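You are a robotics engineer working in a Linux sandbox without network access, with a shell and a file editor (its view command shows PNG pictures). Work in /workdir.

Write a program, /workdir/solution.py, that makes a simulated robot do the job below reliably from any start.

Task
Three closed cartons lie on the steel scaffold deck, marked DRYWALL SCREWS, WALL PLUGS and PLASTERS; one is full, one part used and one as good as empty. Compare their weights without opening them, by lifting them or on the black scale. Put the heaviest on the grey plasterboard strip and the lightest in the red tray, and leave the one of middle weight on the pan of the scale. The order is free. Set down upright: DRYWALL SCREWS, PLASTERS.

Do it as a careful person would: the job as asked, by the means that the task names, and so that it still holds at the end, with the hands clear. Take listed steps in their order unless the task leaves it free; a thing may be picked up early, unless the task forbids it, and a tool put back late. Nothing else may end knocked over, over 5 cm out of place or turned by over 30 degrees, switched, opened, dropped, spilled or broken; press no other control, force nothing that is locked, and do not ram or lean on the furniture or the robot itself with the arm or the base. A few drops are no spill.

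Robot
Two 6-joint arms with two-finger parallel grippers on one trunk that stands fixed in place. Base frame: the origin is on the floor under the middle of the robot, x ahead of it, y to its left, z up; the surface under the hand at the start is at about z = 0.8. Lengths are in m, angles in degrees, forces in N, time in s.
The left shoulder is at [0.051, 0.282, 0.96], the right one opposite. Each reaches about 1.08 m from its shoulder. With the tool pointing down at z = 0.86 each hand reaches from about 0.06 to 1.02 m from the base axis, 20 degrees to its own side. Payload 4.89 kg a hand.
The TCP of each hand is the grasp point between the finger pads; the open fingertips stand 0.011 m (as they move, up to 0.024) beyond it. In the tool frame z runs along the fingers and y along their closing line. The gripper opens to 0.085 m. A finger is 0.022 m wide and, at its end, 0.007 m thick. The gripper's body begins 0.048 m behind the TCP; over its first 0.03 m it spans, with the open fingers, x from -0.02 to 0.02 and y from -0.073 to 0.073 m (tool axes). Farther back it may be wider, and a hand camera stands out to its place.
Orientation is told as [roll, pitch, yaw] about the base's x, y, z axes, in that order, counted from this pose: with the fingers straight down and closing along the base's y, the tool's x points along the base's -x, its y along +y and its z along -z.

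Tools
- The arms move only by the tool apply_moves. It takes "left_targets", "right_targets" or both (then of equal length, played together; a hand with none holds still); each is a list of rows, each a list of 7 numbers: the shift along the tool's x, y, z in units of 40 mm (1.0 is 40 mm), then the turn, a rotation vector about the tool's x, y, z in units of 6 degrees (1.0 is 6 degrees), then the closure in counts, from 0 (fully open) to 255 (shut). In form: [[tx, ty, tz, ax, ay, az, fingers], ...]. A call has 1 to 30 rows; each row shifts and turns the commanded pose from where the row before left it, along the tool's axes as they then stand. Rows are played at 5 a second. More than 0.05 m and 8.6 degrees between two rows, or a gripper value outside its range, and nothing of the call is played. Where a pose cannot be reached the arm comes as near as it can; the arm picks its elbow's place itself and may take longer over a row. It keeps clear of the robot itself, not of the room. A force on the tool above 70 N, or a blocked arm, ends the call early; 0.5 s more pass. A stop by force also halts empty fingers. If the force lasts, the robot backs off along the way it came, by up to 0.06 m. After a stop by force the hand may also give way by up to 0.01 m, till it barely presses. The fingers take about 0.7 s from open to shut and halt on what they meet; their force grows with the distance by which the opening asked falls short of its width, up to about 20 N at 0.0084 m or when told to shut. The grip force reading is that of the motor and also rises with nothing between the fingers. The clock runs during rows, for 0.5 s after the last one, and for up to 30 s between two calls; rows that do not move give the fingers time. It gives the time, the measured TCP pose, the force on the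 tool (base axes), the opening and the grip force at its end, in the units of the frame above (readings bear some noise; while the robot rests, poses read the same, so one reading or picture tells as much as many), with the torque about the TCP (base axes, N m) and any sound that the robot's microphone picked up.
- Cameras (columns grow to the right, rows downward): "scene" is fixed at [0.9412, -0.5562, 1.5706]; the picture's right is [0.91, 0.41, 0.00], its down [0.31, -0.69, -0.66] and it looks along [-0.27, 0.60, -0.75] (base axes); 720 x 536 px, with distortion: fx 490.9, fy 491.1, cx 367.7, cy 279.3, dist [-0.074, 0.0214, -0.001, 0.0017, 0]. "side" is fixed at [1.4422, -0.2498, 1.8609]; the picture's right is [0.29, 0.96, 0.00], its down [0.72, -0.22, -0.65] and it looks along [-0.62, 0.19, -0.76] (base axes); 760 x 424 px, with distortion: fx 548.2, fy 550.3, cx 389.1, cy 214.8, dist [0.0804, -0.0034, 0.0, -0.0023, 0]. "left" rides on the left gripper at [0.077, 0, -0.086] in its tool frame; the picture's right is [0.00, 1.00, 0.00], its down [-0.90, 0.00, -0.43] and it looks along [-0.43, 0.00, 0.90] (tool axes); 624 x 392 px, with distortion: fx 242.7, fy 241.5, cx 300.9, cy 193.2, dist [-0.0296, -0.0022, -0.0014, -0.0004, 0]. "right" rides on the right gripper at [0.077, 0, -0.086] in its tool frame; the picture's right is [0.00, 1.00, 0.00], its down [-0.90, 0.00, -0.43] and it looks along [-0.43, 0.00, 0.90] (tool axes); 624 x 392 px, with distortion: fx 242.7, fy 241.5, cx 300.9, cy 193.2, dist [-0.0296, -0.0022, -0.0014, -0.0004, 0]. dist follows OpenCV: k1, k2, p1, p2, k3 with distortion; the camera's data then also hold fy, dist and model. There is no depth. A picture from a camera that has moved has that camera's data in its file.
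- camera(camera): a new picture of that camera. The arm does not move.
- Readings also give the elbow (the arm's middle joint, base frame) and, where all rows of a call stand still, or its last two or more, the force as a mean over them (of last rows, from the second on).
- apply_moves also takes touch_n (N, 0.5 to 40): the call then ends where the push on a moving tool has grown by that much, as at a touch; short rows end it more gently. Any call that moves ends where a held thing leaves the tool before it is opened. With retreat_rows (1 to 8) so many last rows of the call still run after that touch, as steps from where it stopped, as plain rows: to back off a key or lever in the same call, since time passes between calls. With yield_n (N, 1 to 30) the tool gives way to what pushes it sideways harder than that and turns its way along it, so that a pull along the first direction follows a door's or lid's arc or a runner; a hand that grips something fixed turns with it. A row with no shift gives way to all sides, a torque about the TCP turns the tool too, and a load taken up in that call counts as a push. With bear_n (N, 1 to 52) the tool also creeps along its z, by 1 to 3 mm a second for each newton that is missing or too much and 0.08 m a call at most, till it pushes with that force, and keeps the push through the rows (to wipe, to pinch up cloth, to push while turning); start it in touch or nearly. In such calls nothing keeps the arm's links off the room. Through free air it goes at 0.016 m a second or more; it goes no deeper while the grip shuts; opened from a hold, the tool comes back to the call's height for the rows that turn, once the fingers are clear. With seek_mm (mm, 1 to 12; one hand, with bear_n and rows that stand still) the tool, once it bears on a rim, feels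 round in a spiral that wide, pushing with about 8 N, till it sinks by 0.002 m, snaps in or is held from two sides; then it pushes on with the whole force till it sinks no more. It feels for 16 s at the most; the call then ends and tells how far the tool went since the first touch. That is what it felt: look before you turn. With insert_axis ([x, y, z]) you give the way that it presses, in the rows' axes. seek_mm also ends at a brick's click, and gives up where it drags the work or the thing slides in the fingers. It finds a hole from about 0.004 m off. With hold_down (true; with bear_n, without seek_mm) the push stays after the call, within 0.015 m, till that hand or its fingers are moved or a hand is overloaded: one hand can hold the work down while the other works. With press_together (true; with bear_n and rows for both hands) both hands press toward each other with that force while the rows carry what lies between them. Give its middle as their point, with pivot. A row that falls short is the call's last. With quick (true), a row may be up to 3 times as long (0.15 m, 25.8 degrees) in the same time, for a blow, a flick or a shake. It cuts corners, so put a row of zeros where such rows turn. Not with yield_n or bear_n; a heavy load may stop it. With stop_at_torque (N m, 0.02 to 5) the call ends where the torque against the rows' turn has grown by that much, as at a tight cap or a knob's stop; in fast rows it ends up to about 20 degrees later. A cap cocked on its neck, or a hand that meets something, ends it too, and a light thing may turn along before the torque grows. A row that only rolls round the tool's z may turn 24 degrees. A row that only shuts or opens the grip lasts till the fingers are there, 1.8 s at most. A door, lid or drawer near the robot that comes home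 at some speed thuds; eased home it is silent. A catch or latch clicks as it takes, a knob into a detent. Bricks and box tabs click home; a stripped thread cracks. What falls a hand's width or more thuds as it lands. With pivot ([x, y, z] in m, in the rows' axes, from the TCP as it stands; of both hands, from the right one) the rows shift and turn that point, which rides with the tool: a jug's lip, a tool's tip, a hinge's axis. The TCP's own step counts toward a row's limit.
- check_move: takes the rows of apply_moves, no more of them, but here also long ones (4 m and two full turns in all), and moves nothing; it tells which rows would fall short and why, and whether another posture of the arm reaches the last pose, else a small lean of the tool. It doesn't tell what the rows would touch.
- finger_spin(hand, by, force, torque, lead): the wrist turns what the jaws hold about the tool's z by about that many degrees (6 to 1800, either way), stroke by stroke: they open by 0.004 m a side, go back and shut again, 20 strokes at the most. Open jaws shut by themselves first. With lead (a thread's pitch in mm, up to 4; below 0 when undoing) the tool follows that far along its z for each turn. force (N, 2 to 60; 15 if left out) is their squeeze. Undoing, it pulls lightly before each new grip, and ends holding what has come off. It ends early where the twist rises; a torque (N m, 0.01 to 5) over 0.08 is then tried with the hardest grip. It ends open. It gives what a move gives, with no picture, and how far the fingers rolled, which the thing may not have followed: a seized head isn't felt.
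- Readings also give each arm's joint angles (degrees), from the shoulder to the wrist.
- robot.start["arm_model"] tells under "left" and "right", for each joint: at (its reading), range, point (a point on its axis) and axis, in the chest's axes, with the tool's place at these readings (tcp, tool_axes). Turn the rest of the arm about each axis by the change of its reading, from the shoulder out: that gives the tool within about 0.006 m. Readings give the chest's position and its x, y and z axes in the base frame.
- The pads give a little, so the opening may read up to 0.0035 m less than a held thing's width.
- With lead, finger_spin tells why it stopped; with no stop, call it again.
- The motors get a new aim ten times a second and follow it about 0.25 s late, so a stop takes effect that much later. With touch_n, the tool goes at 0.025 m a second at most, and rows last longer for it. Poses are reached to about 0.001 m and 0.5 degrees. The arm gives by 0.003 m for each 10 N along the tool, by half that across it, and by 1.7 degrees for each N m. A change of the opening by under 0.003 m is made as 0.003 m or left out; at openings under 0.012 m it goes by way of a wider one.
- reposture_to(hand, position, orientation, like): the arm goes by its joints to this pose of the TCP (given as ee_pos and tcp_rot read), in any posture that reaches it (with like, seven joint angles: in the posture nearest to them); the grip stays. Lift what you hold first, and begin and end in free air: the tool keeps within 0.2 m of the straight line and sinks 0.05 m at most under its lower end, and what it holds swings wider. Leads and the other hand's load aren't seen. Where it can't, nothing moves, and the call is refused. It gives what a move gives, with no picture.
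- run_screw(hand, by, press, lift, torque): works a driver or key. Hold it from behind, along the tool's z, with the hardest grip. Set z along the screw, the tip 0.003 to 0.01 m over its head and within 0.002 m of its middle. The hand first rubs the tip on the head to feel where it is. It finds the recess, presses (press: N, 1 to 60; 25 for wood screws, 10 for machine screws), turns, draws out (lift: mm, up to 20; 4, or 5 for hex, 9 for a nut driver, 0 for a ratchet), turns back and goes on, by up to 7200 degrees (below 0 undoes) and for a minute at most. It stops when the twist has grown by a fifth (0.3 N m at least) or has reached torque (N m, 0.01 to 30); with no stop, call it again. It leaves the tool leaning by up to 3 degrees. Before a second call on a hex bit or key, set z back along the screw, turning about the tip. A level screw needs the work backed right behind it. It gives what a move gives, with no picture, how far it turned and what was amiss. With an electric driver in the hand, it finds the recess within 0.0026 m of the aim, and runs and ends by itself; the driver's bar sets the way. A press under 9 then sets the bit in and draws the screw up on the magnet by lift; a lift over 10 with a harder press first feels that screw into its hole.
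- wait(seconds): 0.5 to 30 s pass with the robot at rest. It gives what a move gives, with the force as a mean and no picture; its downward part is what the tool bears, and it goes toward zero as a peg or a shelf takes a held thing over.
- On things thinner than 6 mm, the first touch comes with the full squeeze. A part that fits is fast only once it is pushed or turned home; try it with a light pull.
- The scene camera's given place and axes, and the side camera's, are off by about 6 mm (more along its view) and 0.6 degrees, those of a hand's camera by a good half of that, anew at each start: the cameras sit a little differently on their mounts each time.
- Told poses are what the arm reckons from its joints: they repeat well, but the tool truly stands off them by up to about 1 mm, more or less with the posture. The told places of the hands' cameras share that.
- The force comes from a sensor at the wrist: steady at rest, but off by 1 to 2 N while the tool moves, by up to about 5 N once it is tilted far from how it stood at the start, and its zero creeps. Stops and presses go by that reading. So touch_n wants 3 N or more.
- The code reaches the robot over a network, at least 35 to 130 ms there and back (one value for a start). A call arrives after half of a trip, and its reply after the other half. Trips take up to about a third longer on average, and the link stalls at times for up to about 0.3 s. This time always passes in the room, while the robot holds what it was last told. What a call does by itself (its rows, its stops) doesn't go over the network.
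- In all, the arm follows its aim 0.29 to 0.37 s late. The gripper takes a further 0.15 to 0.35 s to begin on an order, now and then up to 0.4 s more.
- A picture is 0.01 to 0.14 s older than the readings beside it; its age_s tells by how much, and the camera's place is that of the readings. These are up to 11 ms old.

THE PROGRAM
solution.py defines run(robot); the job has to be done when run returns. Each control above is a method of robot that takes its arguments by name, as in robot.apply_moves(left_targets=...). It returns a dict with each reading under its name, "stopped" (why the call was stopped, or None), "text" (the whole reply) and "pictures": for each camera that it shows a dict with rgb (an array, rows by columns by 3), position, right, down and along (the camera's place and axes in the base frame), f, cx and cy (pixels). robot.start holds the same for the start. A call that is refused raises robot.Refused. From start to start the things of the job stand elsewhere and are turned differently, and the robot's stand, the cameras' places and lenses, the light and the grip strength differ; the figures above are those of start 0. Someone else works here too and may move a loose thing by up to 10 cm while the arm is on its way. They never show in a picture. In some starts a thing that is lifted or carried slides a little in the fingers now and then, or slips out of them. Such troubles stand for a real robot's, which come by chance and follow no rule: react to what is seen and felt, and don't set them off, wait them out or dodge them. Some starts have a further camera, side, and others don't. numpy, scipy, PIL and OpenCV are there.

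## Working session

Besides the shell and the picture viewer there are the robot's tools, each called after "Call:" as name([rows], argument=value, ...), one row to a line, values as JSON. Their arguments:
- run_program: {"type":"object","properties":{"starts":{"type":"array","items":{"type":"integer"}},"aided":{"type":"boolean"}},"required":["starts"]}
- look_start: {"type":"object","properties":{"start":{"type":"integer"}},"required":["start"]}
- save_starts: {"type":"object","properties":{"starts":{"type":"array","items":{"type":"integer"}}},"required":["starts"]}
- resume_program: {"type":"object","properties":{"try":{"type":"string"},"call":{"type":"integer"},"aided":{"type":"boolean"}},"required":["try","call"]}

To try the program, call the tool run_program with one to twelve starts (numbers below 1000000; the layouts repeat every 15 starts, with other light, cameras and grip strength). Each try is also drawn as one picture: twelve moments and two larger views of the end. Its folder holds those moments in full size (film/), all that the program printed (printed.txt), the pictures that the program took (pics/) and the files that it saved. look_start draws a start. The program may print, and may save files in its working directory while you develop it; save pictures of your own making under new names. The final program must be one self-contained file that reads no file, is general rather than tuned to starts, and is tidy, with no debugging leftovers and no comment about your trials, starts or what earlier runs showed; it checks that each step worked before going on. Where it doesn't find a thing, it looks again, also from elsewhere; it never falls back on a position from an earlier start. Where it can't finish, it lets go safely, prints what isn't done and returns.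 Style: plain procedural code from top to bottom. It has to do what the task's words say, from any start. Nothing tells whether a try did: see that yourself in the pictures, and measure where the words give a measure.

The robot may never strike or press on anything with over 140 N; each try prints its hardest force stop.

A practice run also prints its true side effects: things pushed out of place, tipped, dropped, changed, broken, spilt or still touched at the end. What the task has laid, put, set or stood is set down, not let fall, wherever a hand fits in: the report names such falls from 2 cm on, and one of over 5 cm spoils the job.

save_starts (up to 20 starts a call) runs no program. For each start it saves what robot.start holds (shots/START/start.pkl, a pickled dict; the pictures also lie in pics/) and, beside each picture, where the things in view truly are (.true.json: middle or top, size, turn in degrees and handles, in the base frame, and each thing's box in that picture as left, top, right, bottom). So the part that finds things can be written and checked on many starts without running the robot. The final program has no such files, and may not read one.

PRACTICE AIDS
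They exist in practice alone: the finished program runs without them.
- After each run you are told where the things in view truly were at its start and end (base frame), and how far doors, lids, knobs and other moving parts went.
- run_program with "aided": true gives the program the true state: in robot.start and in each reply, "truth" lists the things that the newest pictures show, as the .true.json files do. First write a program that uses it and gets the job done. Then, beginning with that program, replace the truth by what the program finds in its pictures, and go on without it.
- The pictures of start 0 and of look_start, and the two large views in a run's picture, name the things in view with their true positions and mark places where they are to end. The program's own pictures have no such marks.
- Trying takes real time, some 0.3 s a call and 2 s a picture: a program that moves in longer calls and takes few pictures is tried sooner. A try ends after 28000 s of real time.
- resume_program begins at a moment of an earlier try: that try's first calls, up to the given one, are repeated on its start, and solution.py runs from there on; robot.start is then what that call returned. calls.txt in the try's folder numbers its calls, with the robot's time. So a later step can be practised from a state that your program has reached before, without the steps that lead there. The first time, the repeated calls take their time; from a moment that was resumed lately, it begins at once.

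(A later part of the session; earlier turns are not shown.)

Call:
run_program(starts=[144,142,130,145,115,147,148,149], aided=true)

```text
start 144: the program ran to its end; ended at 597 s after 288 calls; force stops 0; side effects: none; picture: runs/021_start144/film.png
truly, at the start (base frame, m): drywall screw box middle [0.566, -0.026, 0.84], turned -164.0 degrees; plasterboard strip middle [0.823, -0.022, 0.81], turned -122.0 degrees; plaster box middle [0.79, 0.201, 0.83], turned -31.0 degrees; reject tray middle [0.83, -0.29, 0.825], turned 0.0 degrees; wall plug box middle [0.656, -0.186, 0.83], turned -100.0 degrees; bench scale pan top [0.62, 0.288, 0.818], turned 0.0 degrees; grinder wheel middle [0.635, -0.348, 0.851], turned to -0.0 degrees (shut 0.0, open 360.0); angle grinder switch middle [0.544, -0.448, 0.877], turned to -0.0 degrees (shut 0.0, open 60.0); angle grinder middle [0.546, -0.467, 0.836], turned 67.0 degrees; bench scale middle [0.62, 0.27, 0.809], turned 0.0 degrees; bench scale tare button middle [0.675, 0.184, 0.819], slid to -0.0 (shut 0.0, open 0.002); grinding disc middle [0.722, -0.477, 0.803], turned 30.0 degrees; battery pack middle [0.486, -0.573, 0.845], turned 67.0 degrees; steel square middle [0.81, -0.114, 0.802], turned -22.0 degrees; cordless screwdriver chuck middle [0.746, 0.428, 0.824], turned to -0.0 degrees (shut 0.0, open 360.0); screwdriver direction switch middle [0.818, 0.381, 0.855], turned to -0.0 degrees (shut 0.0, open 60.0)
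truly, at the end (base frame, m): drywall screw box middle [0.823, -0.021, 0.856], turned -120.0 degrees; plasterboard strip middle [0.823, -0.022, 0.81], turned -122.0 degrees; plaster box middle [0.831, -0.29, 0.834], turned 0.0 degrees; reject tray middle [0.83, -0.29, 0.825], turned 0.0 degrees; wall plug box middle [0.62, 0.29, 0.848], turned -89.0 degrees; bench scale pan top [0.62, 0.288, 0.818], turned 0.0 degrees; grinder wheel middle [0.635, -0.348, 0.851], turned to -0.0 degrees (shut 0.0, open 360.0); bench scale middle [0.62, 0.27, 0.809], turned 0.0 degrees; bench scale tare button middle [0.675, 0.184, 0.819], slid to -0.0 (shut 0.0, open 0.002); angle grinder switch middle [0.544, -0.448, 0.877], turned to -0.0 degrees (shut 0.0, open 60.0); angle grinder middle [0.546, -0.467, 0.836], turned 67.0 degrees; screwdriver direction switch middle [0.818, 0.381, 0.855], turned to -0.0 degrees (shut 0.0, open 60.0); cordless screwdriver chuck middle [0.746, 0.428, 0.824], turned to -0.0 degrees (shut 0.0, open 360.0); steel square middle [0.81, -0.114, 0.802], turned -22.0 degrees
truly, parts that move: grinder wheel turns from 0 (shut) to 360 (open) degrees: -0 at the start, -0 to -0 on the way, -0 at the end; angle grinder switch turns from 0 (shut) to 60 (open) degrees: -0 at the start, -0 to -0 on the way, -0 at the end; bench scale tare button slides from 0 (shut) to 2 (open) mm: -0 at the start, -0 to -0 on the way, -0 at the end; cordless screwdriver chuck turns from 0 (shut) to 360 (open) degrees: -0 at the start, -0 to -0 on the way, -0 at the end; screwdriver direction switch turns from 0 (shut) to 60 (open) degrees: -0 at the start, -0 to -0 on the way, -0 at the end; cordless screwdriver run button slides from 0 (shut) to 4 (open) mm: -0 at the start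, -0 to -0 on the way, -0 at the end; pack A catch turns from 0 (shut) to 28 (open) degrees: -0 at the start, -0 to -0 on the way, -0 at the end

start 142: the program ran to its end; ended at 285 s after 160 calls; force stops 0; side effects: none; picture: runs/021_start142/film.png
truly, at the start (base frame, m): drywall screw box middle [0.678, 0.023, 0.84], turned -40.0 degrees; plasterboard strip middle [0.873, 0.028, 0.81], turned -122.0 degrees; plaster box middle [0.681, 0.145, 0.83], turned -17.0 degrees; reject tray middle [0.88, -0.24, 0.825], turned 0.0 degrees; wall plug box middle [0.618, -0.123, 0.83], turned -1.0 degrees; bench scale pan top [0.67, 0.338, 0.818], turned 0.0 degrees; bench scale middle [0.67, 0.32, 0.809], turned 0.0 degrees; cordless screwdriver chuck middle [0.796, 0.478, 0.824], turned to -0.0 degrees (shut 0.0, open 360.0); screwdriver direction switch middle [0.868, 0.431, 0.855], turned to -0.0 degrees (shut 0.0, open 60.0); bench scale tare button middle [0.725, 0.234, 0.819], slid to -0.0 (shut 0.0, open 0.002); cordless screwdriver run button middle [0.875, 0.457, 0.824], slid to -0.0 (shut 0.0, open 0.004); cordless screwdriver middle [0.894, 0.443, 0.824], turned 144.0 degrees; grinder wheel middle [0.685, -0.298, 0.851], turned to -0.0 degrees (shut 0.0, open 360.0); angle grinder switch middle [0.594, -0.398, 0.877], turned to -0.0 degrees (shut 0.0, open 60.0); angle grinder middle [0.596, -0.417, 0.836], turned 67.0 degrees; hammer middle [0.915, 0.56, 0.815], turned 138.0 degrees
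truly, at the end (base frame, m): drywall screw box middle [0.872, 0.029, 0.856], turned 59.0 degrees; plasterboard strip middle [0.873, 0.028, 0.81], turned -122.0 degrees; plaster box middle [0.88, -0.24, 0.834], turned 1.0 degrees; reject tray middle [0.88, -0.24, 0.825], turned 0.0 degrees; wall plug box middle [0.671, 0.338, 0.848], turned 0.0 degrees; bench scale pan top [0.67, 0.338, 0.818], turned 0.0 degrees; angle grinder switch middle [0.594, -0.398, 0.877], turned to -0.0 degrees (shut 0.0, open 60.0); grinder wheel middle [0.685, -0.298, 0.851], turned to -0.0 degrees (shut 0.0, open 360.0); angle grinder middle [0.596, -0.417, 0.836], turned 67.0 degrees; bench scale middle [0.67, 0.32, 0.809], turned 0.0 degrees; bench scale tare button middle [0.725, 0.234, 0.819], slid to -0.0 (shut 0.0, open 0.002); battery pack middle [0.536, -0.523, 0.845], turned 67.0 degrees
truly, parts that move: cordless screwdriver chuck turns from 0 (shut) to 360 (open) degrees: -0 at the start, -0 to -0 on the way, -0 at the end; screwdriver direction switch turns from 0 (shut) to 60 (open) degrees: -0 at the start, -0 to -0 on the way, -0 at the end; bench scale tare button slides from 0 (shut) to 2 (open) mm: -0 at the start, -0 to -0 on the way, -0 at the end; cordless screwdriver run button slides from 0 (shut) to 4 (open) mm: -0 at the start, -0 to -0 on the way, -0 at the end; grinder wheel turns from 0 (shut) to 360 (open) degrees: -0 at the start, -0 to -0 on the way, -0 at the end; angle grinder switch turns from 0 (shut) to 60 (open) degrees: -0 at the start, -0 to -0 on the way, -0 at the end; pack A catch turns from 0 (shut) to 28 (open) degrees: -0 at the start, -0 to -0 on the way, -0 at the end

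start 130: the program ran to its end; ended at 287 s after 156 calls; force stops 0; side effects: none; picture: runs/021_start130/film.png
truly, at the start (base frame, m): drywall screw box middle [0.526, -0.067, 0.84], turned 175.0 degrees; plasterboard strip middle [0.823, -0.072, 0.81], turned -122.0 degrees; plaster box middle [0.65, 0.02, 0.83], turned 76.0 degrees; reject tray middle [0.83, -0.34, 0.825], turned 0.0 degrees; wall plug box middle [0.533, -0.187, 0.83], turned 97.0 degrees; bench scale pan top [0.62, 0.238, 0.818], turned 0.0 degrees; grinder wheel middle [0.635, -0.398, 0.851], turned to -0.0 degrees (shut 0.0, open 360.0); bench scale middle [0.62, 0.22, 0.809], turned 0.0 degrees; bench scale tare button middle [0.675, 0.134, 0.819], slid to -0.0 (shut 0.0, open 0.002); angle grinder switch middle [0.544, -0.498, 0.877], turned to -0.0 degrees (shut 0.0, open 60.0); angle grinder middle [0.546, -0.517, 0.836], turned 67.0 degrees; screwdriver direction switch middle [0.818, 0.331, 0.855], turned to -0.0 degrees (shut 0.0, open 60.0); cordless screwdriver chuck middle [0.746, 0.378, 0.824], turned to -0.0 degrees (shut 0.0, open 360.0); steel square middle [0.81, -0.164, 0.802], turned -22.0 degrees; cordless screwdriver run button middle [0.825, 0.357, 0.824], slid to -0.0 (shut 0.0, open 0.004); grinding disc middle [0.722, -0.527, 0.803], turned 30.0 degrees
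truly, at the end (base frame, m): drywall screw box middle [0.823, -0.074, 0.856], turned -120.0 degrees; plasterboard strip middle [0.823, -0.072, 0.81], turned -122.0 degrees; plaster box middle [0.831, -0.344, 0.834], turned 91.0 degrees; reject tray middle [0.83, -0.34, 0.825], turned 0.0 degrees; wall plug box middle [0.622, 0.24, 0.848], turned 91.0 degrees; bench scale pan top [0.62, 0.238, 0.818], turned 0.0 degrees; bench scale middle [0.62, 0.22, 0.809], turned 0.0 degrees; grinder wheel middle [0.635, -0.398, 0.851], turned to -0.0 degrees (shut 0.0, open 360.0); bench scale tare button middle [0.675, 0.134, 0.819], slid to -0.0 (shut 0.0, open 0.002); angle grinder switch middle [0.544, -0.498, 0.877], turned to -0.0 degrees (shut 0.0, open 60.0); cordless screwdriver chuck middle [0.746, 0.378, 0.824], turned to -0.0 degrees (shut 0.0, open 360.0); screwdriver direction switch middle [0.818, 0.331, 0.855], turned to -0.0 degrees (shut 0.0, open 60.0); angle grinder middle [0.546, -0.517, 0.836], turned 67.0 degrees; steel square middle [0.81, -0.164, 0.802], turned -22.0 degrees; cordless screwdriver run button middle [0.825, 0.357, 0.824], slid to -0.0 (shut 0.0, open 0.004); cordless screwdriver middle [0.844, 0.343, 0.824], turned 144.0 degrees
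truly, parts that move: grinder wheel turns from 0 (shut) to 360 (open) degrees: -0 at the start, -0 to -0 on the way, -0 at the end; bench scale tare button slides from 0 (shut) to 2 (open) mm: -0 at the start, -0 to -0 on the way, -0 at the end; angle grinder switch turns from 0 (shut) to 60 (open) degrees: -0 at the start, -0 to -0 on the way, -0 at the end; screwdriver direction switch turns from 0 (shut) to 60 (open) degrees: -0 at the start, -0 to -0 on the way, -0 at the end; cordless screwdriver chuck turns from 0 (shut) to 360 (open) degrees: -0 at the start, -0 to -0 on the way, -0 at the end; cordless screwdriver run button slides from 0 (shut) to 4 (open) mm: -0 at the start, -0 to -0 on the way, -0 at the end

start 145: the program ran to its end; ended at 294 s after 155 calls; force stops 0; side effects: none; picture: runs/021_start145/film.png
truly, at the start (base frame, m): drywall screw box middle [0.526, -0.067, 0.84], turned 175.0 degrees; plasterboard strip middle [0.823, -0.072, 0.81], turned -122.0 degrees; plaster box middle [0.65, 0.02, 0.83], turned 76.0 degrees; reject tray middle [0.83, -0.34, 0.825], turned 0.0 degrees; wall plug box middle [0.533, -0.187, 0.83], turned 97.0 degrees; bench scale pan top [0.62, 0.238, 0.818], turned 0.0 degrees; grinder wheel middle [0.635, -0.398, 0.851], turned to -0.0 degrees (shut 0.0, open 360.0); angle grinder switch middle [0.544, -0.498, 0.877], turned to -0.0 degrees (shut 0.0, open 60.0); angle grinder middle [0.546, -0.517, 0.836], turned 67.0 degrees; bench scale tare button middle [0.675, 0.134, 0.819], slid to -0.0 (shut 0.0, open 0.002); bench scale middle [0.62, 0.22, 0.809], turned 0.0 degrees; battery pack middle [0.486, -0.623, 0.845], turned 67.0 degrees; grinding disc middle [0.722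, -0.527, 0.803], turned 30.0 degrees; steel square middle [0.81, -0.164, 0.802], turned -22.0 degrees; pack A catch middle [0.466, -0.672, 0.844], turned to -0.0 degrees (shut 0.0, open 28.0)
truly, at the end (base frame, m): drywall screw box middle [0.824, -0.07, 0.856], turned -120.0 degrees; plasterboard strip middle [0.823, -0.072, 0.81], turned -122.0 degrees; plaster box middle [0.829, -0.34, 0.834], turned 91.0 degrees; reject tray middle [0.83, -0.34, 0.825], turned 0.0 degrees; wall plug box middle [0.622, 0.237, 0.848], turned 91.0 degrees; bench scale pan top [0.62, 0.238, 0.818], turned 0.0 degrees; bench scale middle [0.62, 0.22, 0.809], turned 0.0 degrees; grinder wheel middle [0.635, -0.398, 0.851], turned to -0.0 degrees (shut 0.0, open 360.0); bench scale tare button middle [0.675, 0.134, 0.819], slid to -0.0 (shut 0.0, open 0.002); angle grinder switch middle [0.544, -0.498, 0.877], turned to -0.0 degrees (shut 0.0, open 60.0); cordless screwdriver chuck middle [0.746, 0.378, 0.824], turned to -0.0 degrees (shut 0.0, open 360.0); screwdriver direction switch middle [0.818, 0.331, 0.855], turned to -0.0 degrees (shut 0.0, open 60.0); angle grinder middle [0.546, -0.517, 0.836], turned 67.0 degrees; steel square middle [0.811, -0.164, 0.802], turned -22.0 degrees; cordless screwdriver run button middle [0.825, 0.357, 0.824], slid to -0.0 (shut 0.0, open 0.004)
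truly, parts that move: grinder wheel turns from 0 (shut) to 360 (open) degrees: -0 at the start, -0 to -0 on the way, -0 at the end; angle grinder switch turns from 0 (shut) to 60 (open) degrees: -0 at the start, -0 to -0 on the way, -0 at the end; bench scale tare button slides from 0 (shut) to 2 (open) mm: -0 at the start, -0 to -0 on the way, -0 at the end; pack A catch turns from 0 (shut) to 28 (open) degrees: -0 at the start, -0 to -0 on the way, -0 at the end; screwdriver direction switch turns from 0 (shut) to 60 (open) degrees: -0 at the start, -0 to -0 on the way, -0 at the end; cordless screwdriver run button slides from 0 (shut) to 4 (open) mm: -0 at the start, -0 to -0 on the way, -0 at the end; cordless screwdriver chuck turns from 0 (shut) to 360 (open) degrees: -0 at the start, -0 to -0 on the way, -0 at the end

start 115: the program ran to its end; ended at 307 s after 158 calls; force stops 0; side effects: none; picture: runs/021_start115/film.png
truly, at the start (base frame, m): drywall screw box middle [0.526, -0.067, 0.84], turned 175.0 degrees; plasterboard strip middle [0.823, -0.072, 0.81], turned -122.0 degrees; plaster box middle [0.65, 0.02, 0.83], turned 76.0 degrees; reject tray middle [0.83, -0.34, 0.825], turned 0.0 degrees; wall plug box middle [0.533, -0.187, 0.83], turned 97.0 degrees; bench scale pan top [0.62, 0.238, 0.818], turned 0.0 degrees; grinder wheel middle [0.635, -0.398, 0.851], turned to -0.0 degrees (shut 0.0, open 360.0); bench scale middle [0.62, 0.22, 0.809], turned 0.0 degrees; bench scale tare button middle [0.675, 0.134, 0.819], slid to -0.0 (shut 0.0, open 0.002); screwdriver direction switch middle [0.818, 0.331, 0.855], turned to -0.0 degrees (shut 0.0, open 60.0); cordless screwdriver chuck middle [0.746, 0.378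, 0.824], turned to -0.0 degrees (shut 0.0, open 360.0); angle grinder switch middle [0.544, -0.498, 0.877], turned to -0.0 degrees (shut 0.0, open 60.0); angle grinder middle [0.546, -0.517, 0.836], turned 67.0 degrees; cordless screwdriver run button middle [0.825, 0.357, 0.824], slid to -0.0 (shut 0.0, open 0.004); cordless screwdriver middle [0.844, 0.343, 0.824], turned 144.0 degrees; grinding disc middle [0.722, -0.527, 0.803], turned 30.0 degrees
truly, at the end (base frame, m): drywall screw box middle [0.822, -0.073, 0.856], turned -120.0 degrees; plasterboard strip middle [0.823, -0.072, 0.81], turned -122.0 degrees; plaster box middle [0.832, -0.34, 0.834], turned 91.0 degrees; reject tray middle [0.83, -0.34, 0.825], turned 0.0 degrees; wall plug box middle [0.635, 0.264, 0.848], turned 95.0 degrees; bench scale pan top [0.62, 0.238, 0.818], turned 0.0 degrees; bench scale middle [0.62, 0.22, 0.809], turned 0.0 degrees; grinder wheel middle [0.635, -0.398, 0.851], turned to -0.0 degrees (shut 0.0, open 360.0); bench scale tare button middle [0.675, 0.134, 0.819], slid to -0.0 (shut 0.0, open 0.002); angle grinder switch middle [0.544, -0.498, 0.877], turned to -0.0 degrees (shut 0.0, open 60.0); cordless screwdriver chuck middle [0.746, 0.378, 0.824], turned to -0.0 degrees (shut 0.0, open 360.0); screwdriver direction switch middle [0.818, 0.331, 0.855], turned to -0.0 degrees (shut 0.0, open 60.0); angle grinder middle [0.546, -0.517, 0.836], turned 67.0 degrees; steel square middle [0.81, -0.164, 0.802], turned -22.0 degrees; cordless screwdriver run button middle [0.825, 0.357, 0.824], slid to -0.0 (shut 0.0, open 0.004)
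truly, parts that move: grinder wheel turns from 0 (shut) to 360 (open) degrees: -0 at the start, -0 to -0 on the way, -0 at the end; bench scale tare button slides from 0 (shut) to 2 (open) mm: -0 at the start, -0 to -0 on the way, -0 at the end; screwdriver direction switch turns from 0 (shut) to 60 (open) degrees: -0 at the start, -0 to -0 on the way, -0 at the end; cordless screwdriver chuck turns from 0 (shut) to 360 (open) degrees: -0 at the start, -0 to -0 on the way, -0 at the end; angle grinder switch turns from 0 (shut) to 60 (open) degrees: -0 at the start, -0 to -0 on the way, -0 at the end; cordless screwdriver run button slides from 0 (shut) to 4 (open) mm: -0 at the start, -0 to -0 on the way, -0 at the end

start 147: the program ran to its end; ended at 299 s after 160 calls; force stops 0; side effects: none; picture: runs/021_start147/film.png
truly, at the start (base frame, m): drywall screw box middle [0.603, -0.026, 0.84], turned 33.0 degrees; plasterboard strip middle [0.873, -0.072, 0.81], turned -122.0 degrees; plaster box middle [0.825, 0.139, 0.83], turned 97.0 degrees; reject tray middle [0.827, -0.348, 0.825], turned 179.0 degrees; wall plug box middle [0.574, -0.202, 0.83], turned 89.0 degrees; bench scale pan top [0.67, 0.238, 0.818], turned 0.0 degrees; grinder wheel middle [0.685, -0.398, 0.851], turned to -0.0 degrees (shut 0.0, open 360.0); angle grinder switch middle [0.594, -0.498, 0.877], turned to -0.0 degrees (shut 0.0, open 60.0); angle grinder middle [0.596, -0.517, 0.836], turned 67.0 degrees; bench scale middle [0.67, 0.22, 0.809], turned 0.0 degrees; bench scale tare button middle [0.725, 0.134, 0.819], slid to -0.0 (shut 0.0, open 0.002); battery pack middle [0.536, -0.623, 0.845], turned 67.0 degrees; grinding disc middle [0.772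, -0.527, 0.803], turned 30.0 degrees; steel square middle [0.86, -0.164, 0.802], turned -22.0 degrees; cordless screwdriver chuck middle [0.796, 0.378, 0.824], turned to -0.0 degrees (shut 0.0, open 360.0)
truly, at the end (base frame, m): drywall screw box middle [0.874, -0.071, 0.856], turned 60.0 degrees; plasterboard strip middle [0.873, -0.072, 0.81], turned -122.0 degrees; plaster box middle [0.828, -0.349, 0.834], turned 88.0 degrees; reject tray middle [0.827, -0.348, 0.825], turned 179.0 degrees; wall plug box middle [0.673, 0.24, 0.848], turned 90.0 degrees; bench scale pan top [0.67, 0.238, 0.818], turned 0.0 degrees; bench scale middle [0.67, 0.22, 0.809], turned 0.0 degrees; grinder wheel middle [0.685, -0.398, 0.851], turned to -0.0 degrees (shut 0.0, open 360.0); bench scale tare button middle [0.725, 0.134, 0.819], slid to -0.0 (shut 0.0, open 0.002); angle grinder switch middle [0.594, -0.498, 0.877], turned to -0.0 degrees (shut 0.0, open 60.0); angle grinder middle [0.596, -0.517, 0.836], turned 67.0 degrees; cordless screwdriver chuck middle [0.796, 0.378, 0.824], turned to -0.0 degrees (shut 0.0, open 360.0); screwdriver direction switch middle [0.868, 0.331, 0.855], turned to -0.0 degrees (shut 0.0, open 60.0)
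truly, parts that move: grinder wheel turns from 0 (shut) to 360 (open) degrees: -0 at the start, -0 to -0 on the way, -0 at the end; angle grinder switch turns from 0 (shut) to 60 (open) degrees: -0 at the start, -0 to -0 on the way, -0 at the end; bench scale tare button slides from 0 (shut) to 2 (open) mm: -0 at the start, -0 to -0 on the way, -0 at the end; cordless screwdriver chuck turns from 0 (shut) to 360 (open) degrees: -0 at the start, -0 to -0 on the way, -0 at the end; screwdriver direction switch turns from 0 (shut) to 60 (open) degrees: -0 at the start, -0 to -0 on the way, -0 at the end; cordless screwdriver run button slides from 0 (shut) to 4 (open) mm: -0 at the start, -0 to -0 on the way, -0 at the end; pack A catch turns from 0 (shut) to 28 (open) degrees: -0 at the start, -0 to -0 on the way, -0 at the end

start 148: the program ran to its end; ended at 286 s after 152 calls; force stops 0; side effects: none; picture: runs/021_start148/film.png
truly, at the start (base frame, m): drywall screw box middle [0.615, -0.007, 0.84], turned -140.0 degrees; plasterboard strip middle [0.873, -0.022, 0.81], turned -122.0 degrees; plaster box middle [0.65, 0.1, 0.83], turned 0.0 degrees; reject tray middle [0.88, -0.29, 0.825], turned 0.0 degrees; wall plug box middle [0.63, -0.183, 0.83], turned 117.0 degrees; bench scale pan top [0.67, 0.288, 0.818], turned 0.0 degrees; bench scale middle [0.67, 0.27, 0.809], turned 0.0 degrees; bench scale tare button middle [0.725, 0.184, 0.819], slid to -0.0 (shut 0.0, open 0.002); angle grinder switch middle [0.594, -0.448, 0.877], turned to -0.0 degrees (shut 0.0, open 60.0); grinder wheel middle [0.685, -0.348, 0.851], turned to -0.0 degrees (shut 0.0, open 360.0); angle grinder middle [0.596, -0.467, 0.836], turned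 67.0 degrees; screwdriver direction switch middle [0.868, 0.381, 0.855], turned to -0.0 degrees (shut 0.0, open 60.0); cordless screwdriver chuck middle [0.796, 0.428, 0.824], turned to -0.0 degrees (shut 0.0, open 360.0); battery pack middle [0.536, -0.573, 0.845], turned 67.0 degrees; cordless screwdriver middle [0.894, 0.393, 0.824], turned 144.0 degrees; grinding disc middle [0.772, -0.477, 0.803], turned 30.0 degrees
truly, at the end (base frame, m): drywall screw box middle [0.875, -0.022, 0.856], turned -120.0 degrees; plasterboard strip middle [0.873, -0.022, 0.81], turned -122.0 degrees; plaster box middle [0.882, -0.289, 0.834], turned 1.0 degrees; reject tray middle [0.88, -0.29, 0.825], turned 0.0 degrees; wall plug box middle [0.671, 0.291, 0.848], turned 90.0 degrees; bench scale pan top [0.67, 0.288, 0.818], turned 0.0 degrees; grinder wheel middle [0.685, -0.348, 0.851], turned to -0.0 degrees (shut 0.0, open 360.0); angle grinder switch middle [0.594, -0.448, 0.877], turned to -0.0 degrees (shut 0.0, open 60.0); bench scale middle [0.67, 0.27, 0.809], turned 0.0 degrees; bench scale tare button middle [0.725, 0.184, 0.819], slid to -0.0 (shut 0.0, open 0.002); angle grinder middle [0.596, -0.467, 0.836], turned 67.0 degrees
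truly, parts that move: bench scale tare button slides from 0 (shut) to 2 (open) mm: -0 at the start, -0 to -0 on the way, -0 at the end; angle grinder switch turns from 0 (shut) to 60 (open) degrees: -0 at the start, -0 to -0 on the way, -0 at the end; grinder wheel turns from 0 (shut) to 360 (open) degrees: -0 at the start, -0 to -0 on the way, -0 at the end; screwdriver direction switch turns from 0 (shut) to 60 (open) degrees: -0 at the start, -0 to -0 on the way, -0 at the end; cordless screwdriver chuck turns from 0 (shut) to 360 (open) degrees: -0 at the start, -0 to -0 on the way, -0 at the end; cordless screwdriver run button slides from 0 (shut) to 4 (open) mm: -0 at the start, -0 to -0 on the way, -0 at the end; pack A catch turns from 0 (shut) to 28 (open) degrees: -0 at the start, -0 to -0 on the way, -0 at the end

start 149: the program ran to its end; ended at 315 s after 172 calls; force stops 0; side effects: none; picture: runs/021_start149/film.png
truly, at the start (base frame, m): drywall screw box middle [0.591, 0.01, 0.84], turned -176.0 degrees; plasterboard strip middle [0.873, -0.022, 0.81], turned -122.0 degrees; plaster box middle [0.722, 0.033, 0.83], turned 71.0 degrees; reject tray middle [0.88, -0.29, 0.825], turned 0.0 degrees; wall plug box middle [0.677, -0.155, 0.83], turned -29.0 degrees; bench scale pan top [0.67, 0.288, 0.818], turned 0.0 degrees; angle grinder switch middle [0.594, -0.448, 0.877], turned to -0.0 degrees (shut 0.0, open 60.0); grinder wheel middle [0.685, -0.348, 0.851], turned to -0.0 degrees (shut 0.0, open 360.0); angle grinder middle [0.596, -0.467, 0.836], turned 67.0 degrees; bench scale middle [0.67, 0.27, 0.809], turned 0.0 degrees; battery pack middle [0.536, -0.573, 0.845], turned 67.0 degrees; bench scale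 tare button middle [0.725, 0.184, 0.819], slid to -0.0 (shut 0.0, open 0.002); pack A catch middle [0.516, -0.622, 0.844], turned to -0.0 degrees (shut 0.0, open 28.0); grinding disc middle [0.772, -0.477, 0.803], turned 30.0 degrees
truly, at the end (base frame, m): drywall screw box middle [0.873, -0.021, 0.856], turned -121.0 degrees; plasterboard strip middle [0.873, -0.022, 0.81], turned -122.0 degrees; plaster box middle [0.88, -0.29, 0.834], turned 90.0 degrees; reject tray middle [0.88, -0.29, 0.825], turned 0.0 degrees; wall plug box middle [0.669, 0.289, 0.848], turned 0.0 degrees; bench scale pan top [0.67, 0.288, 0.818], turned 0.0 degrees; grinder wheel middle [0.685, -0.348, 0.851], turned to -0.0 degrees (shut 0.0, open 360.0); angle grinder switch middle [0.594, -0.448, 0.877], turned to -0.0 degrees (shut 0.0, open 60.0); bench scale middle [0.67, 0.27, 0.809], turned 0.0 degrees; bench scale tare button middle [0.725, 0.184, 0.819], slid to -0.0 (shut 0.0, open 0.002); angle grinder middle [0.596, -0.467, 0.836], turned 67.0 degrees
truly, parts that move: angle grinder switch turns from 0 (shut) to 60 (open) degrees: -0 at the start, -0 to -0 on the way, -0 at the end; grinder wheel turns from 0 (shut) to 360 (open) degrees: -0 at the start, -0 to -0 on the way, -0 at the end; bench scale tare button slides from 0 (shut) to 2 (open) mm: -0 at the start, -0 to -0 on the way, -0 at the end; pack A catch turns from 0 (shut) to 28 (open) degrees: -0 at the start, -0 to -0 on the way, -0 at the end; screwdriver direction switch turns from 0 (shut) to 60 (open) degrees: -0 at the start, -0 to -0 on the way, -0 at the end; cordless screwdriver chuck turns from 0 (shut) to 360 (open) degrees: -0 at the start, -0 to -0 on the way, -0 at the end; cordless screwdriver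 run button slides from 0 (shut) to 4 (open) mm: -0 at the start, -0 to -0 on the way, -0 at the end
```

```bash
cd /workdir/dev; ls; cat mk.sh; wc -l main.py; grep -n "TOLERANCE" main.py
```

```text
a.jpg
aided_v1.py
b.jpg
cap.py
cases.pkl
common.py
m0.jpg
m1.jpg
m2.jpg
m2.py
main.py
main_v2.py
main_v3.py
main_v4.py
main_v5.py
main_v6.py
main_v7.py
main_v8.py
mk.sh
mont.py
noside.py
o0.txt
o1.txt
per.py
rl.py
scen.py
t1.py
t10.py
t11.py
t12.py
t13.py
t14.py
t15.py
t16.py
t17.py
t18.py
t19.py
t2.py
t20.py
t21.py
t22.py
t3.py
t4.py
t5.py
t6.py
t7.py
t8.py
t9.py
tr.sh
wrap.py
#!/bin/bash
cd /workdir/dev; if [ "$1" = final ]; then cp main.py ../solution.py; else cat main.py wrap.py $2 > ../solution.py; fi; python3 -m py_compile ../solution.py; rm -rf ../__pycache__
1101 main.py
23:TOLERANCE = {STRIP: (0.055, 0.018), SCALE: (0.025, 0.025), TRAY: (0.05, 0.04)}  # of a carton's middle, along and across
834:                          np.linspace(-0.8, 0.8, 9) * TOLERANCE[place][0]).T
888:    return local[2, 2] > 0.99 and np.all(np.abs(offset) < (*TOLERANCE[place], 0.01))
```

```bash
cd /workdir/dev; sed -n 1,420p main.py
```

```text
"""Weighs three cartons by lifting them, then sorts them onto the strip, the scale and the tray.

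A pose is a 4 x 4 matrix in the base frame. A thing's frame lies at its middle, with x along its length and z up.
Things are found by matching drawn models of their print or outline to the camera pictures.
"""
from functools import lru_cache
from itertools import product
from types import SimpleNamespace

import cv2
import numpy as np
from scipy.spatial.transform import Rotation
from scipy.special import ndtr

SCREWS, PLUGS, PLASTERS = CARTONS = ('DRYWALL SCREWS', 'WALL PLUGS', 'PLASTERS')
STRIP, SCALE, TRAY = PLACES = ('plasterboard strip', 'scale', 'red tray')  # from heaviest to lightest
SIZE = {SCREWS: np.array([0.13, 0.075, 0.08]), PLUGS: np.array([0.11, 0.075, 0.06]),
        PLASTERS: np.array([0.08, 0.04, 0.06]), STRIP: np.array([0.27, 0.075, 0.016]),
        SCALE: np.array([0.17, 0.22, 0.018]), TRAY: np.array([0.20, 0.15, 0.05])}
DECK = 0.80
CLUTTER_HEIGHT = 0.075  # of the tools that lie about
TRAY_WALL = 0.005
TOLERANCE = {STRIP: (0.055, 0.018), SCALE: (0.025, 0.025), TRAY: (0.05, 0.04)}  # of a carton's middle, along and across
PAN_OFFSET = 0.018  # from the scale's middle to the middle of its pan, away from the display
WORK_MIDDLE, WORK_RADIUS = np.array([0.72, 0.0, DECK]), 0.52

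# Colours are (brightness, redness). A carton's print: its ink and the lengths of its three lines of text.
PAPER, BLACK, GREY, RED, BLUE = (1.0, 0.0), (0.15, 0.0), (0.55, 0.0), (0.45, 0.55), (0.45, -0.45)
PRINT = {SCREWS: (RED, 0.64, 1.68, 0.69), PLUGS: (BLUE, 0.64, 1.15, 0.53), PLASTERS: (BLUE, 0.58, 0.92, 0.55)}
# The printed faces (the top and both long sides), each as its rightward, upward and outward direction.
FACES = np.array([[(1, 0, 0), (0, 1, 0), (0, 0, 1)], [(1, 0, 0), (0, 0, 1), (0, -1, 0)],
                  [(-1, 0, 0), (0, 0, 1), (0, 1, 0)]], float)
CLEAR_MATCH, FAINT_MATCH = 0.54, 0.25  # scores of a place in plain view, and of one that the arm half hides

SIDE = {'left': 1, 'right': -1}
TOOL_DOWN = np.diag([-1.0, 1.0, -1.0])
FULL_OPENING = 0.085
SHOULDER, ARM_LENGTH = np.array([0.06, 0.42, 0.96]), 0.812  # of the left arm; the right one is its mirror image
GENTLE_SQUEEZE = 0.003  # by how much the jaws are first set narrower than a carton
FIRM_GRIP = 25  # N, the hardest grip on a carton
OVERLAPS = (0.047, 0.039, 0.031, 0.023, 0.015)  # how far the fingertips may reach down a carton's sides
SLIDE_ALLOWANCE = OVERLAPS[0]  # a carried carton may slide right out of the fingers before it touches anything
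LEAST_ROOM = 0.004  # between the gripper and other things
# Stations of the left hand as (x, y, z, yaw). A survey goes on to its later rounds while something is missing.
PARKED = (0.56, 0.46, 1.06, 0)
SURVEYS = (((0.78, 0.22, 1.12, 0), (0.56, 0.22, 1.15, 0)),
           ((0.45, 0.15, 1.05, 0), (0.62, 0.36, 1.05, -45), (0.84, 0.30, 1.03, -100)),
           ((0.84, 0.18, 1.02, 90), (0.70, 0.18, 1.00, 0), (0.58, 0.18, 1.02, 70), (0.60, 0.42, 1.15, 0)))
DETOUR_COST, AWKWARD_COST = 10, 25  # against about 1 for leaning the gripper by 15 degrees
MOST_JOBS, MOST_DETOURS = 40, 6


# ---------------------------------------------------------------- geometry

def pose_of(rotation=np.eye(3), position=np.zeros(3)):
    pose = np.zeros(np.broadcast_shapes(np.shape(rotation)[:-2], np.shape(position)[:-1]) + (4, 4))
    pose[..., :3, :3], pose[..., :3, 3], pose[..., 3, 3] = rotation, position, 1
    return pose


def turn(axis, degrees):
    return Rotation.from_rotvec(np.multiply.outer(degrees, np.eye(3)['xyz'.index(axis)]), degrees=True).as_matrix()


def headings(step):
    return turn('z', np.arange(0, 360, step))


def shifted(pose, by):
    return pose_of(position=by) @ pose


def placed(pose, points):
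    return points @ pose[..., :3, :3].swapaxes(-1, -2) + pose[..., None, :3, 3]


def lattice(*axes):
    return np.stack(np.meshgrid(*axes, indexing='ij'), -1).reshape(-1, len(axes)).astype(float)


def corners(name):
    return lattice(*[(-0.5, 0.5)] * 3) * SIZE[name]


def half_height(name, pose):
    return np.abs(pose[..., 2, :3]) @ SIZE[name] / 2


def alike(a, b, distance, degrees):
    cosine = (np.sum(a[..., :3, :3] * b[..., :3, :3], axis=(-1, -2)) - 1) / 2
    return (np.linalg.norm(a[..., :3, 3] - b[..., :3, 3], axis=-1) < distance) & (cosine > np.cos(np.radians(degrees)))


def is_tipped(pose):
    return pose[2, 2] < 0.7


def laid_flat(pose):
    """The nearest pose with one face level, and the angle to it."""
    axis = np.abs(pose[2, :3]).argmax()
    back = Rotation.align_vectors([(0, 0, 1)], [pose[:3, axis] * np.sign(pose[2, axis])])[0]
    return pose_of(back.as_matrix() @ pose[:3, :3], pose[:3, 3]), np.degrees(back.magnitude())


def distance_to(name, pose, points):
    """Distance of points from a thing's surface, negative inside it."""
    def to_box(local, size):
        beyond = np.abs(local) - size / 2
        return np.linalg.norm(np.maximum(beyond, 0), axis=-1) + np.minimum(beyond.max(-1), 0)
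    local = (points - pose[:3, 3]) @ pose[:3, :3]
    if name != TRAY:
        return to_box(local, SIZE[name])
    hollow = SIZE[TRAY] + (-2 * TRAY_WALL, -2 * TRAY_WALL, 1)
    return np.maximum(to_box(local, SIZE[TRAY]), -to_box(local - (0, 0, 0.5 + TRAY_WALL), hollow))


def floor_of(place):
    return DECK + (TRAY_WALL if place == TRAY else SIZE[place][2])


def floor_under(things, point):
    for place in PLACES:
        if place in things:
            local = (point - things[place][:3, 3]) @ things[place][:3, :3]
            if np.all(np.abs(local[:2]) < SIZE[place][:2] / 2):
                return floor_of(place)
    return DECK


def gap_under(things, name, pose):
    return pose[2, 3] - half_height(name, pose) - floor_under(things, pose[:3, 3])


def is_vacant(things, name, pose):
    """Whether no other carton is in this place."""
    return all(distance_to(other, things[other], pose[:3, 3]) > 0.005
               for other in CARTONS if other in things and other != name)


def stands_upright(things, name):
    return things[name][2, 2] > 0.999 and abs(gap_under(things, name, things[name])) < 0.005


def finger_length(opening):
    """How far the fingertips stand beyond the TCP."""
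    return 0.011 + 0.013 * np.sqrt(max(1 - (opening / FULL_OPENING) ** 2, 0))


# ---------------------------------------------------------------- pictures

def make_view(picture):
    """A camera's geometry with its white-balanced picture: brightness, redness, and 1 where nothing hides it."""
    rgb = picture['rgb'].astype(np.float32)
    grey = rgb.mean(2)
    rgb /= np.median(rgb[(grey >= np.median(grey)) & (grey <= np.percentile(grey, 90))], axis=0) + 1
    return SimpleNamespace(position=np.array(picture['position'], float), dist=list(picture.get('dist', [0] * 5)),
                           axes=np.array([picture['right'], picture['down'], picture['along']]),
                           fx=picture['f'], fy=picture.get('fy', picture['f']), cx=picture['cx'], cy=picture['cy'],
                           image=np.dstack([rgb.mean(2), rgb[..., 0] - rgb[..., 1:].max(2), np.ones_like(grey)]),
                           blurs={}, trust=1.0)


def project(view, points):
    x, y, depth = np.moveaxis(((points - view.position) @ view.axes.T).astype(np.float32), -1, 0)
    x, y = x / np.maximum(depth, 1e-3), y / np.maximum(depth, 1e-3)
    k1, k2, p1, p2, k3 = map(float, view.dist)
    r2 = np.minimum(x * x + y * y, 3.5)
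    gain = 1 + r2 * (k1 + r2 * (k2 + r2 * k3))
    u = view.cx + view.fx * (x * gain + 2 * p1 * x * y + p2 * (r2 + 2 * x * x))
    v = view.cy + view.fy * (y * gain + 2 * p2 * x * y + p1 * (r2 + 2 * y * y))
    return np.clip(np.stack([u, v], -1), -9999, 9999).astype(np.float32)


def sample(image, pixels):
    return cv2.remap(image, pixels, None, cv2.INTER_LINEAR)


def colours_at(view, points, blur):
    """What the camera sees at rows of points, smoothed over about `blur` metres."""
    pixels = blur * view.fx / np.linalg.norm(points[::5, ::5].mean((0, 1)) - view.position)
    level = round(np.log2(max(pixels ** 2 - 0.6, 0.1)))
    if level not in view.blurs:
        view.blurs[level] = cv2.GaussianBlur(view.image, (0, 0), 2 ** (level / 2))
    return sample(view.blurs[level], project(view, points))


def hide(view, points):
    """Leaves out the part of the picture that the hull of these points covers."""
    points = points[(points - view.position) @ view.axes[2] > 0.01]
    if len(points) > 2:
        outline = cv2.convexHull(project(view, points).astype(np.int32))
        view.image[cv2.fillConvexPoly(np.zeros(view.image.shape[:2], np.uint8), outline, 1) > 0, 2] = 0
        view.blurs.clear()


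def hide_gripper(view, tool, opening):
    half, tip = opening / 2, finger_length(opening)
    hide(view, placed(tool, lattice((-0.022, 0.022), (-0.045, 0.045), (-0.09, -0.05))))
    for s in (-1, 1):
        finger = lattice((-0.013, 0.013), (s * (half - 0.001), s * (half + 0.015)), (tip - 0.045, tip + 0.001))
        knuckle = lattice((-0.02, 0.02), (s * (half - 0.001), s * (half + 0.034)), (tip - 0.06, tip - 0.04))
        root = lattice((-0.02, 0.02), (s * 0.01, s * 0.075), (-0.08,))
        hide(view, placed(tool, finger))
        hide(view, placed(tool, np.vstack([knuckle, root])))


def mount_error(shots):
    """How far a hand camera sits off its told place (tool axes), from the edges of the open finger pads."""
    view, tool = shots[0]
    image = cv2.GaussianBlur(np.mean([np.log(v.image[..., 0] + 0.05) for v, _ in shots], 0), (0, 0), 0.7)
    run = np.linspace(0.1, 0.9, 14)[:, None]
    edges = (((0.011, 0.011), (-0.011, 0.011), (0, 0, -1)), ((-0.011, 0.011), (-0.011, -0.026), (1, 0, 0)),
             ((0.011, 0.011), (0.011, -0.026), (-1, 0, 0)))
    points = np.vstack([np.insert(a + run * np.subtract(b, a), 1, s * 0.0427, axis=1)
                        for s in (-1, 1) for a, b, _ in edges])
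    inward = np.repeat([way for _, _, way in edges] * 2, len(run), axis=0)
    on, inside, ahead = (project(view, placed(tool, points + 0.001 * way))
                         for way in (0, inward, np.cross(inward, (0, 1, 0))))
    across = (ahead - on)[:, ::-1] * np.float32([1, -1]) / np.linalg.norm(ahead - on, axis=1, keepdims=True)
    across *= np.sign(np.sum(across * (inside - on), 1, keepdims=True))
    best = np.zeros(3)
    for step, counts, width in ((0.001, (11, 11, 16), 2), (0.00025, (5, 5, 8), 1)):
        offsets = best + step * lattice(*(range(-n, n + 1) for n in counts))
        pixels = project(view, placed(tool, points - offsets[:, None]))
        contrast = sample(image, pixels - width * across) - sample(image, pixels + width * across)
        best = offsets[np.clip(contrast, -0.6, 0.6).mean(1).argmax()]
    return best


# ---------------------------------------------------------------- models of the things

def drawn_face(axes, middle, size, blur, ground, patches):
    """Sample points of a flat face with their colours. A patch is (left, right, top, bottom, colour, cover)."""
    u, v = lattice(*((np.arange(n) + 0.5) / n for n in (size / blur / (1.5, 1.3)).astype(int))).T
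    colours = np.tile(ground, (len(u), 1))
    sharp = size / blur
    for left, right, top, bottom, colour, cover in patches:
        share = ((ndtr((u - left) * sharp[0]) - ndtr((u - right) * sharp[0]))
                 * (ndtr((v - top) * sharp[1]) - ndtr((v - bottom) * sharp[1])))
        colours += cover * share[:, None] * (colour - colours)
    points = middle + np.outer(u - 0.5, axes[0]) * size[0] + np.outer(0.5 - v, axes[1]) * size[1]
    return SimpleNamespace(points=points, colours=colours.astype(np.float32), blur=blur, middle=middle, out=axes[2],
                           up=axes[1], area=size.prod(), band=middle + 0.352 * size[1] * axes[1], walls=None)


@lru_cache(None)
def faces_of(name, fineness):
    """A carton's printed faces, or a place's outline from above, blurred to a share of the thing's width."""
    if name in PLACES:
        size = SIZE[name][:2] + 0.05
        left, top = 0.025 / size
        patches = [(left, 1 - left, top, 1 - top, {STRIP: PAPER, SCALE: BLACK, TRAY: RED}[name], 1)]
        if name == SCALE:
            patches.append((0.36, 0.64, 0.765, 0.865, GREY, 1))
        face = drawn_face(FACES[0], SIZE[name] * (0, 0, 0.5), size, 0.1 / fineness, GREY, patches)
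        if name == TRAY:
            nearest = (np.abs(face.points[:, :2]) - size / 2).argmax(1)
            face.walls = np.eye(3)[nearest] * np.sign(face.points)
            face.colours[:, 0] = 0
        return [face]
    ink, brand, title, note = PRINT[name]
    faces = []
    for axes in FACES:
        width, height, depth = np.abs(axes) @ SIZE[name]
        aspect = height / width
        fit = min(1, 0.86 / (title * aspect))
        half = fit * title * aspect / 2
        patches = [(0, 1, 0.033, 0.263, ink, 1), (0.08, 0.08 + brand * aspect, 0.08, 0.23, PAPER, 0.42),
                   (0.5 - half, 0.5 + half, 0.43 - 0.108 * fit, 0.43 + 0.108 * fit, BLACK, 0.66),
                   (0.06, 0.06 + note * aspect, 0.578, 0.716, ink, 0.36),
                   (0.06, 0.59, 0.77, 0.95, BLACK, 0.1), (0.693, 0.935, 0.70, 0.89, BLACK, 0.42)]
        printed = 0.98 * np.array([width, height])
        faces.append(drawn_face(axes, axes[2] * depth / 2, printed, SIZE[name][1] / fineness, PAPER, patches))
    return faces


def pixel_area(view, face, pose):
    ray = view.position - placed(pose, face.middle[None])[..., 0, :]
    distance = np.linalg.norm(ray, axis=-1)
    facing = np.sum(ray * (pose[..., :3, :3] @ face.out), -1) / distance
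    return np.where(facing > 0.25, facing * face.area * (view.fx / distance) ** 2, 0)


def colours_on(view, face, poses):
    """What the view shows at a face's points for each pose, and which of them are in view."""
    points = placed(poses, face.points)
    if face.walls is not None:  # the tray's outline is the foot of its near walls and the rim of its far ones
        outward = face.walls @ poses[:, :3, :3].swapaxes(1, 2)
        points[np.sum(outward * (view.position - points), -1) > 0, 2] = DECK
    seen = colours_at(view, points, face.blur)
    return seen[..., :2] * face.colours.any(0), (seen[..., 2:] > 0.9).astype(np.float32)


def normalised(colours, shown):
    count = shown.sum(-2, keepdims=True) + 1e-6
    centred = (colours - (colours * shown).sum(-2, keepdims=True) / count) * shown
    return centred / np.sqrt((centred ** 2).sum((-1, -2), keepdims=True) + 2e-4 * count)


def correlation(view, face, poses):
    """For each pose, how like the face the picture is there, and the share of the face that is in view."""
    likeness, share = [], []
    for first in range(0, len(poses), 2000):
        seen, shown = colours_on(view, face, poses[first:first + 2000])
        likeness.append((normalised(seen, shown) * normalised(face.colours, shown)).sum((1, 2)))
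        share.append(shown.mean((1, 2)))
    return np.concatenate(likeness), np.concatenate(share)


def refine(views, name, pose, free, levels):
    """Gauss-Newton fit of a thing's model to the views. `free` picks from three shifts and three turns."""
    steps = (np.eye(6) * np.repeat([1, 2 / SIZE[name][0]], 3))[list(free)]

    def stepped(by):
        return pose_of(Rotation.from_rotvec(by[..., 3:]).as_matrix() @ pose[:3, :3], pose[:3, 3] + by[..., :3])

    for fineness in levels:
        faces = faces_of(name, fineness)
        for _ in range(10):
            probes = stepped(np.vstack([np.zeros(6), steps, -steps]) * 0.4 * faces[0].blur)
            errors = []
            for view, face in product(views, faces):
                area = pixel_area(view, face, pose)
                if area > 0:
                    seen, shown = colours_on(view, face, probes)
                    seen, drawn = normalised(seen, shown[0]), normalised(face.colours, shown[0])
                    weight = view.trust * np.sqrt(area * shown[0].mean()) * max((seen[0] * drawn).sum(), 0) ** 2
                    errors.append(weight * (seen - drawn).reshape(len(probes), -1))
            if not errors:
                break
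            errors = np.hstack(errors)
            slopes = (errors[1:1 + len(steps)] - errors[1 + len(steps):]) / 0.8
            normal = slopes @ slopes.T
            normal += np.eye(len(steps)) * (1e-3 * np.trace(normal) / len(steps) + 1e-9)
            change = np.clip(-np.linalg.solve(normal, slopes @ errors[0]), -2, 2)
            pose = stepped(change @ steps * faces[0].blur)
            if np.abs(change).max() < 0.03:
                break
    return pose


# ---------------------------------------------------------------- finding the things

def band_points(view, name, near, radius):
    """Points at a carton's height where the view shows a narrow band of its ink."""
    step = SIZE[name][1] / 12
    axis = np.arange(-radius, radius, step)
    grid = (lattice(axis, axis, [DECK + SIZE[name][2]]) + (*near[:2], 0)).reshape(len(axis), len(axis), 3)
    seen = colours_at(view, grid, step / 2)
    tint = (np.sign(PRINT[name][0][1]) * seen[..., 1] / (seen[..., 0] + 0.2) * (seen[..., 2] > 0.5)).astype(np.float32)
    ridge = cv2.morphologyEx(tint, cv2.MORPH_TOPHAT, np.ones((7, 7)))
    keep = (ridge > 0.12) & (tint > 0.12) & (ridge > 0.6 * cv2.dilate(ridge, np.ones((3, 3))))
    return grid[keep][np.argsort(-ridge[keep])[:400]]


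def hide_bands(view, name, pose):
    """Leaves the upper part of a carton's print out of the view, so that it is not taken for another's."""
    for face in faces_of(name, 16):
        if (view.position - placed(pose, face.middle[None])[0]) @ pose[:3, :3] @ face.out > 0:
            hide(view, placed(pose, face.points[(face.points - face.middle) @ face.up > 0]))


def carton_guesses(view, name, near, radius, attitudes):
    """The few poses, with a printed band on such a point, that suit the view best."""
    rays = band_points(view, name, near, radius) - view.position
    scored = []
    for face in faces_of(name, 16):
        turned = pose_of(attitudes)[(attitudes @ face.out)[:, 2] > -0.5]
        bands = turned[:, :3, :3] @ face.band
        heights = DECK + half_height(name, turned) + bands[:, 2] - view.position[2]
        middles = view.position + rays[:, None] * (heights / rays[:, 2:])[..., None] - bands
        poses = pose_of(turned[:, :3, :3], middles).reshape(-1, 4, 4)
        poses = poses[pixel_area(view, face, poses) > 250]
        if len(poses):
            likeness, share = correlation(view, face, poses)
            score = likeness * np.minimum(share / 0.7, 1)
            scored += [(score[k], poses[k]) for k in np.argsort(-score)[:150] if score[k] > 0.5]
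    guesses = []
    for _, pose in sorted(scored, key=lambda item: -item[0]):
        if len(guesses) < 4 + len(attitudes) // 36 and not any(alike(pose, other, 0.02, 25) for other in guesses):
            guesses.append(pose)
    return guesses


def evidence_for(view, name, pose, least_likeness=0.68):
    """How strongly the view shows the carton at this pose; 0 unless one of its faces matches well."""
    evidence, best = 0, 0
    for face in faces_of(name, 32):
        likeness, share = (value[0] for value in correlation(view, face, pose[None]))
        pixels = share * pixel_area(view, face, pose)
        if share > 0.4 and pixels > 200:
            evidence += max(likeness - 0.5, 0) * np.sqrt(pixels)
            best = max(best, likeness)
    return evidence if best > least_likeness else 0


def sighting(things, view, name, guess, height=None):
    """Fits a carton's place and heading to one view, at this height or else resting on what is under it."""
    pose = refine([view], name, guess, (0, 1, 2, 5), (16, 32))
    if sum(pixel_area(view, face, pose) for face in faces_of(name, 32)) > 4000:
        pose = refine([view], name, pose, (0, 1, 2, 5), (64,))
    evidence, ray = evidence_for(view, name, pose), pose[:3, 3] - view.position
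    gap = gap_under(things, name, pose) if height is None else pose[2, 3] - height
    if evidence == 0 or abs(gap) > 0.004 + 0.05 * np.linalg.norm(ray):
        return None
    return SimpleNamespace(pose=shifted(pose, -gap * ray / ray[2]), evidence=evidence, view=view)


def best_supported(sightings, distance=0.03, degrees=30):
    """The sightings, one a view, of the pose with the most evidence; the most trusted of them first."""
    sightings = sorted(filter(None, sightings), key=lambda s: s.evidence * s.view.trust)
    groups = [list({id(s.view): s for s in sightings if alike(s.pose, lead.pose, distance, degrees)}.values())
              for lead in sightings]
    group = max(groups, key=lambda members: sum(s.evidence for s in members), default=[])
    return sorted(group, key=lambda s: -s.evidence * s.view.trust)


def joint_fit(name, sightings):
    """The pose, free in all ways, that suits the views of these sightings together."""
    rays = [s.pose[:3, 3] - s.view.position for s in sightings]
```

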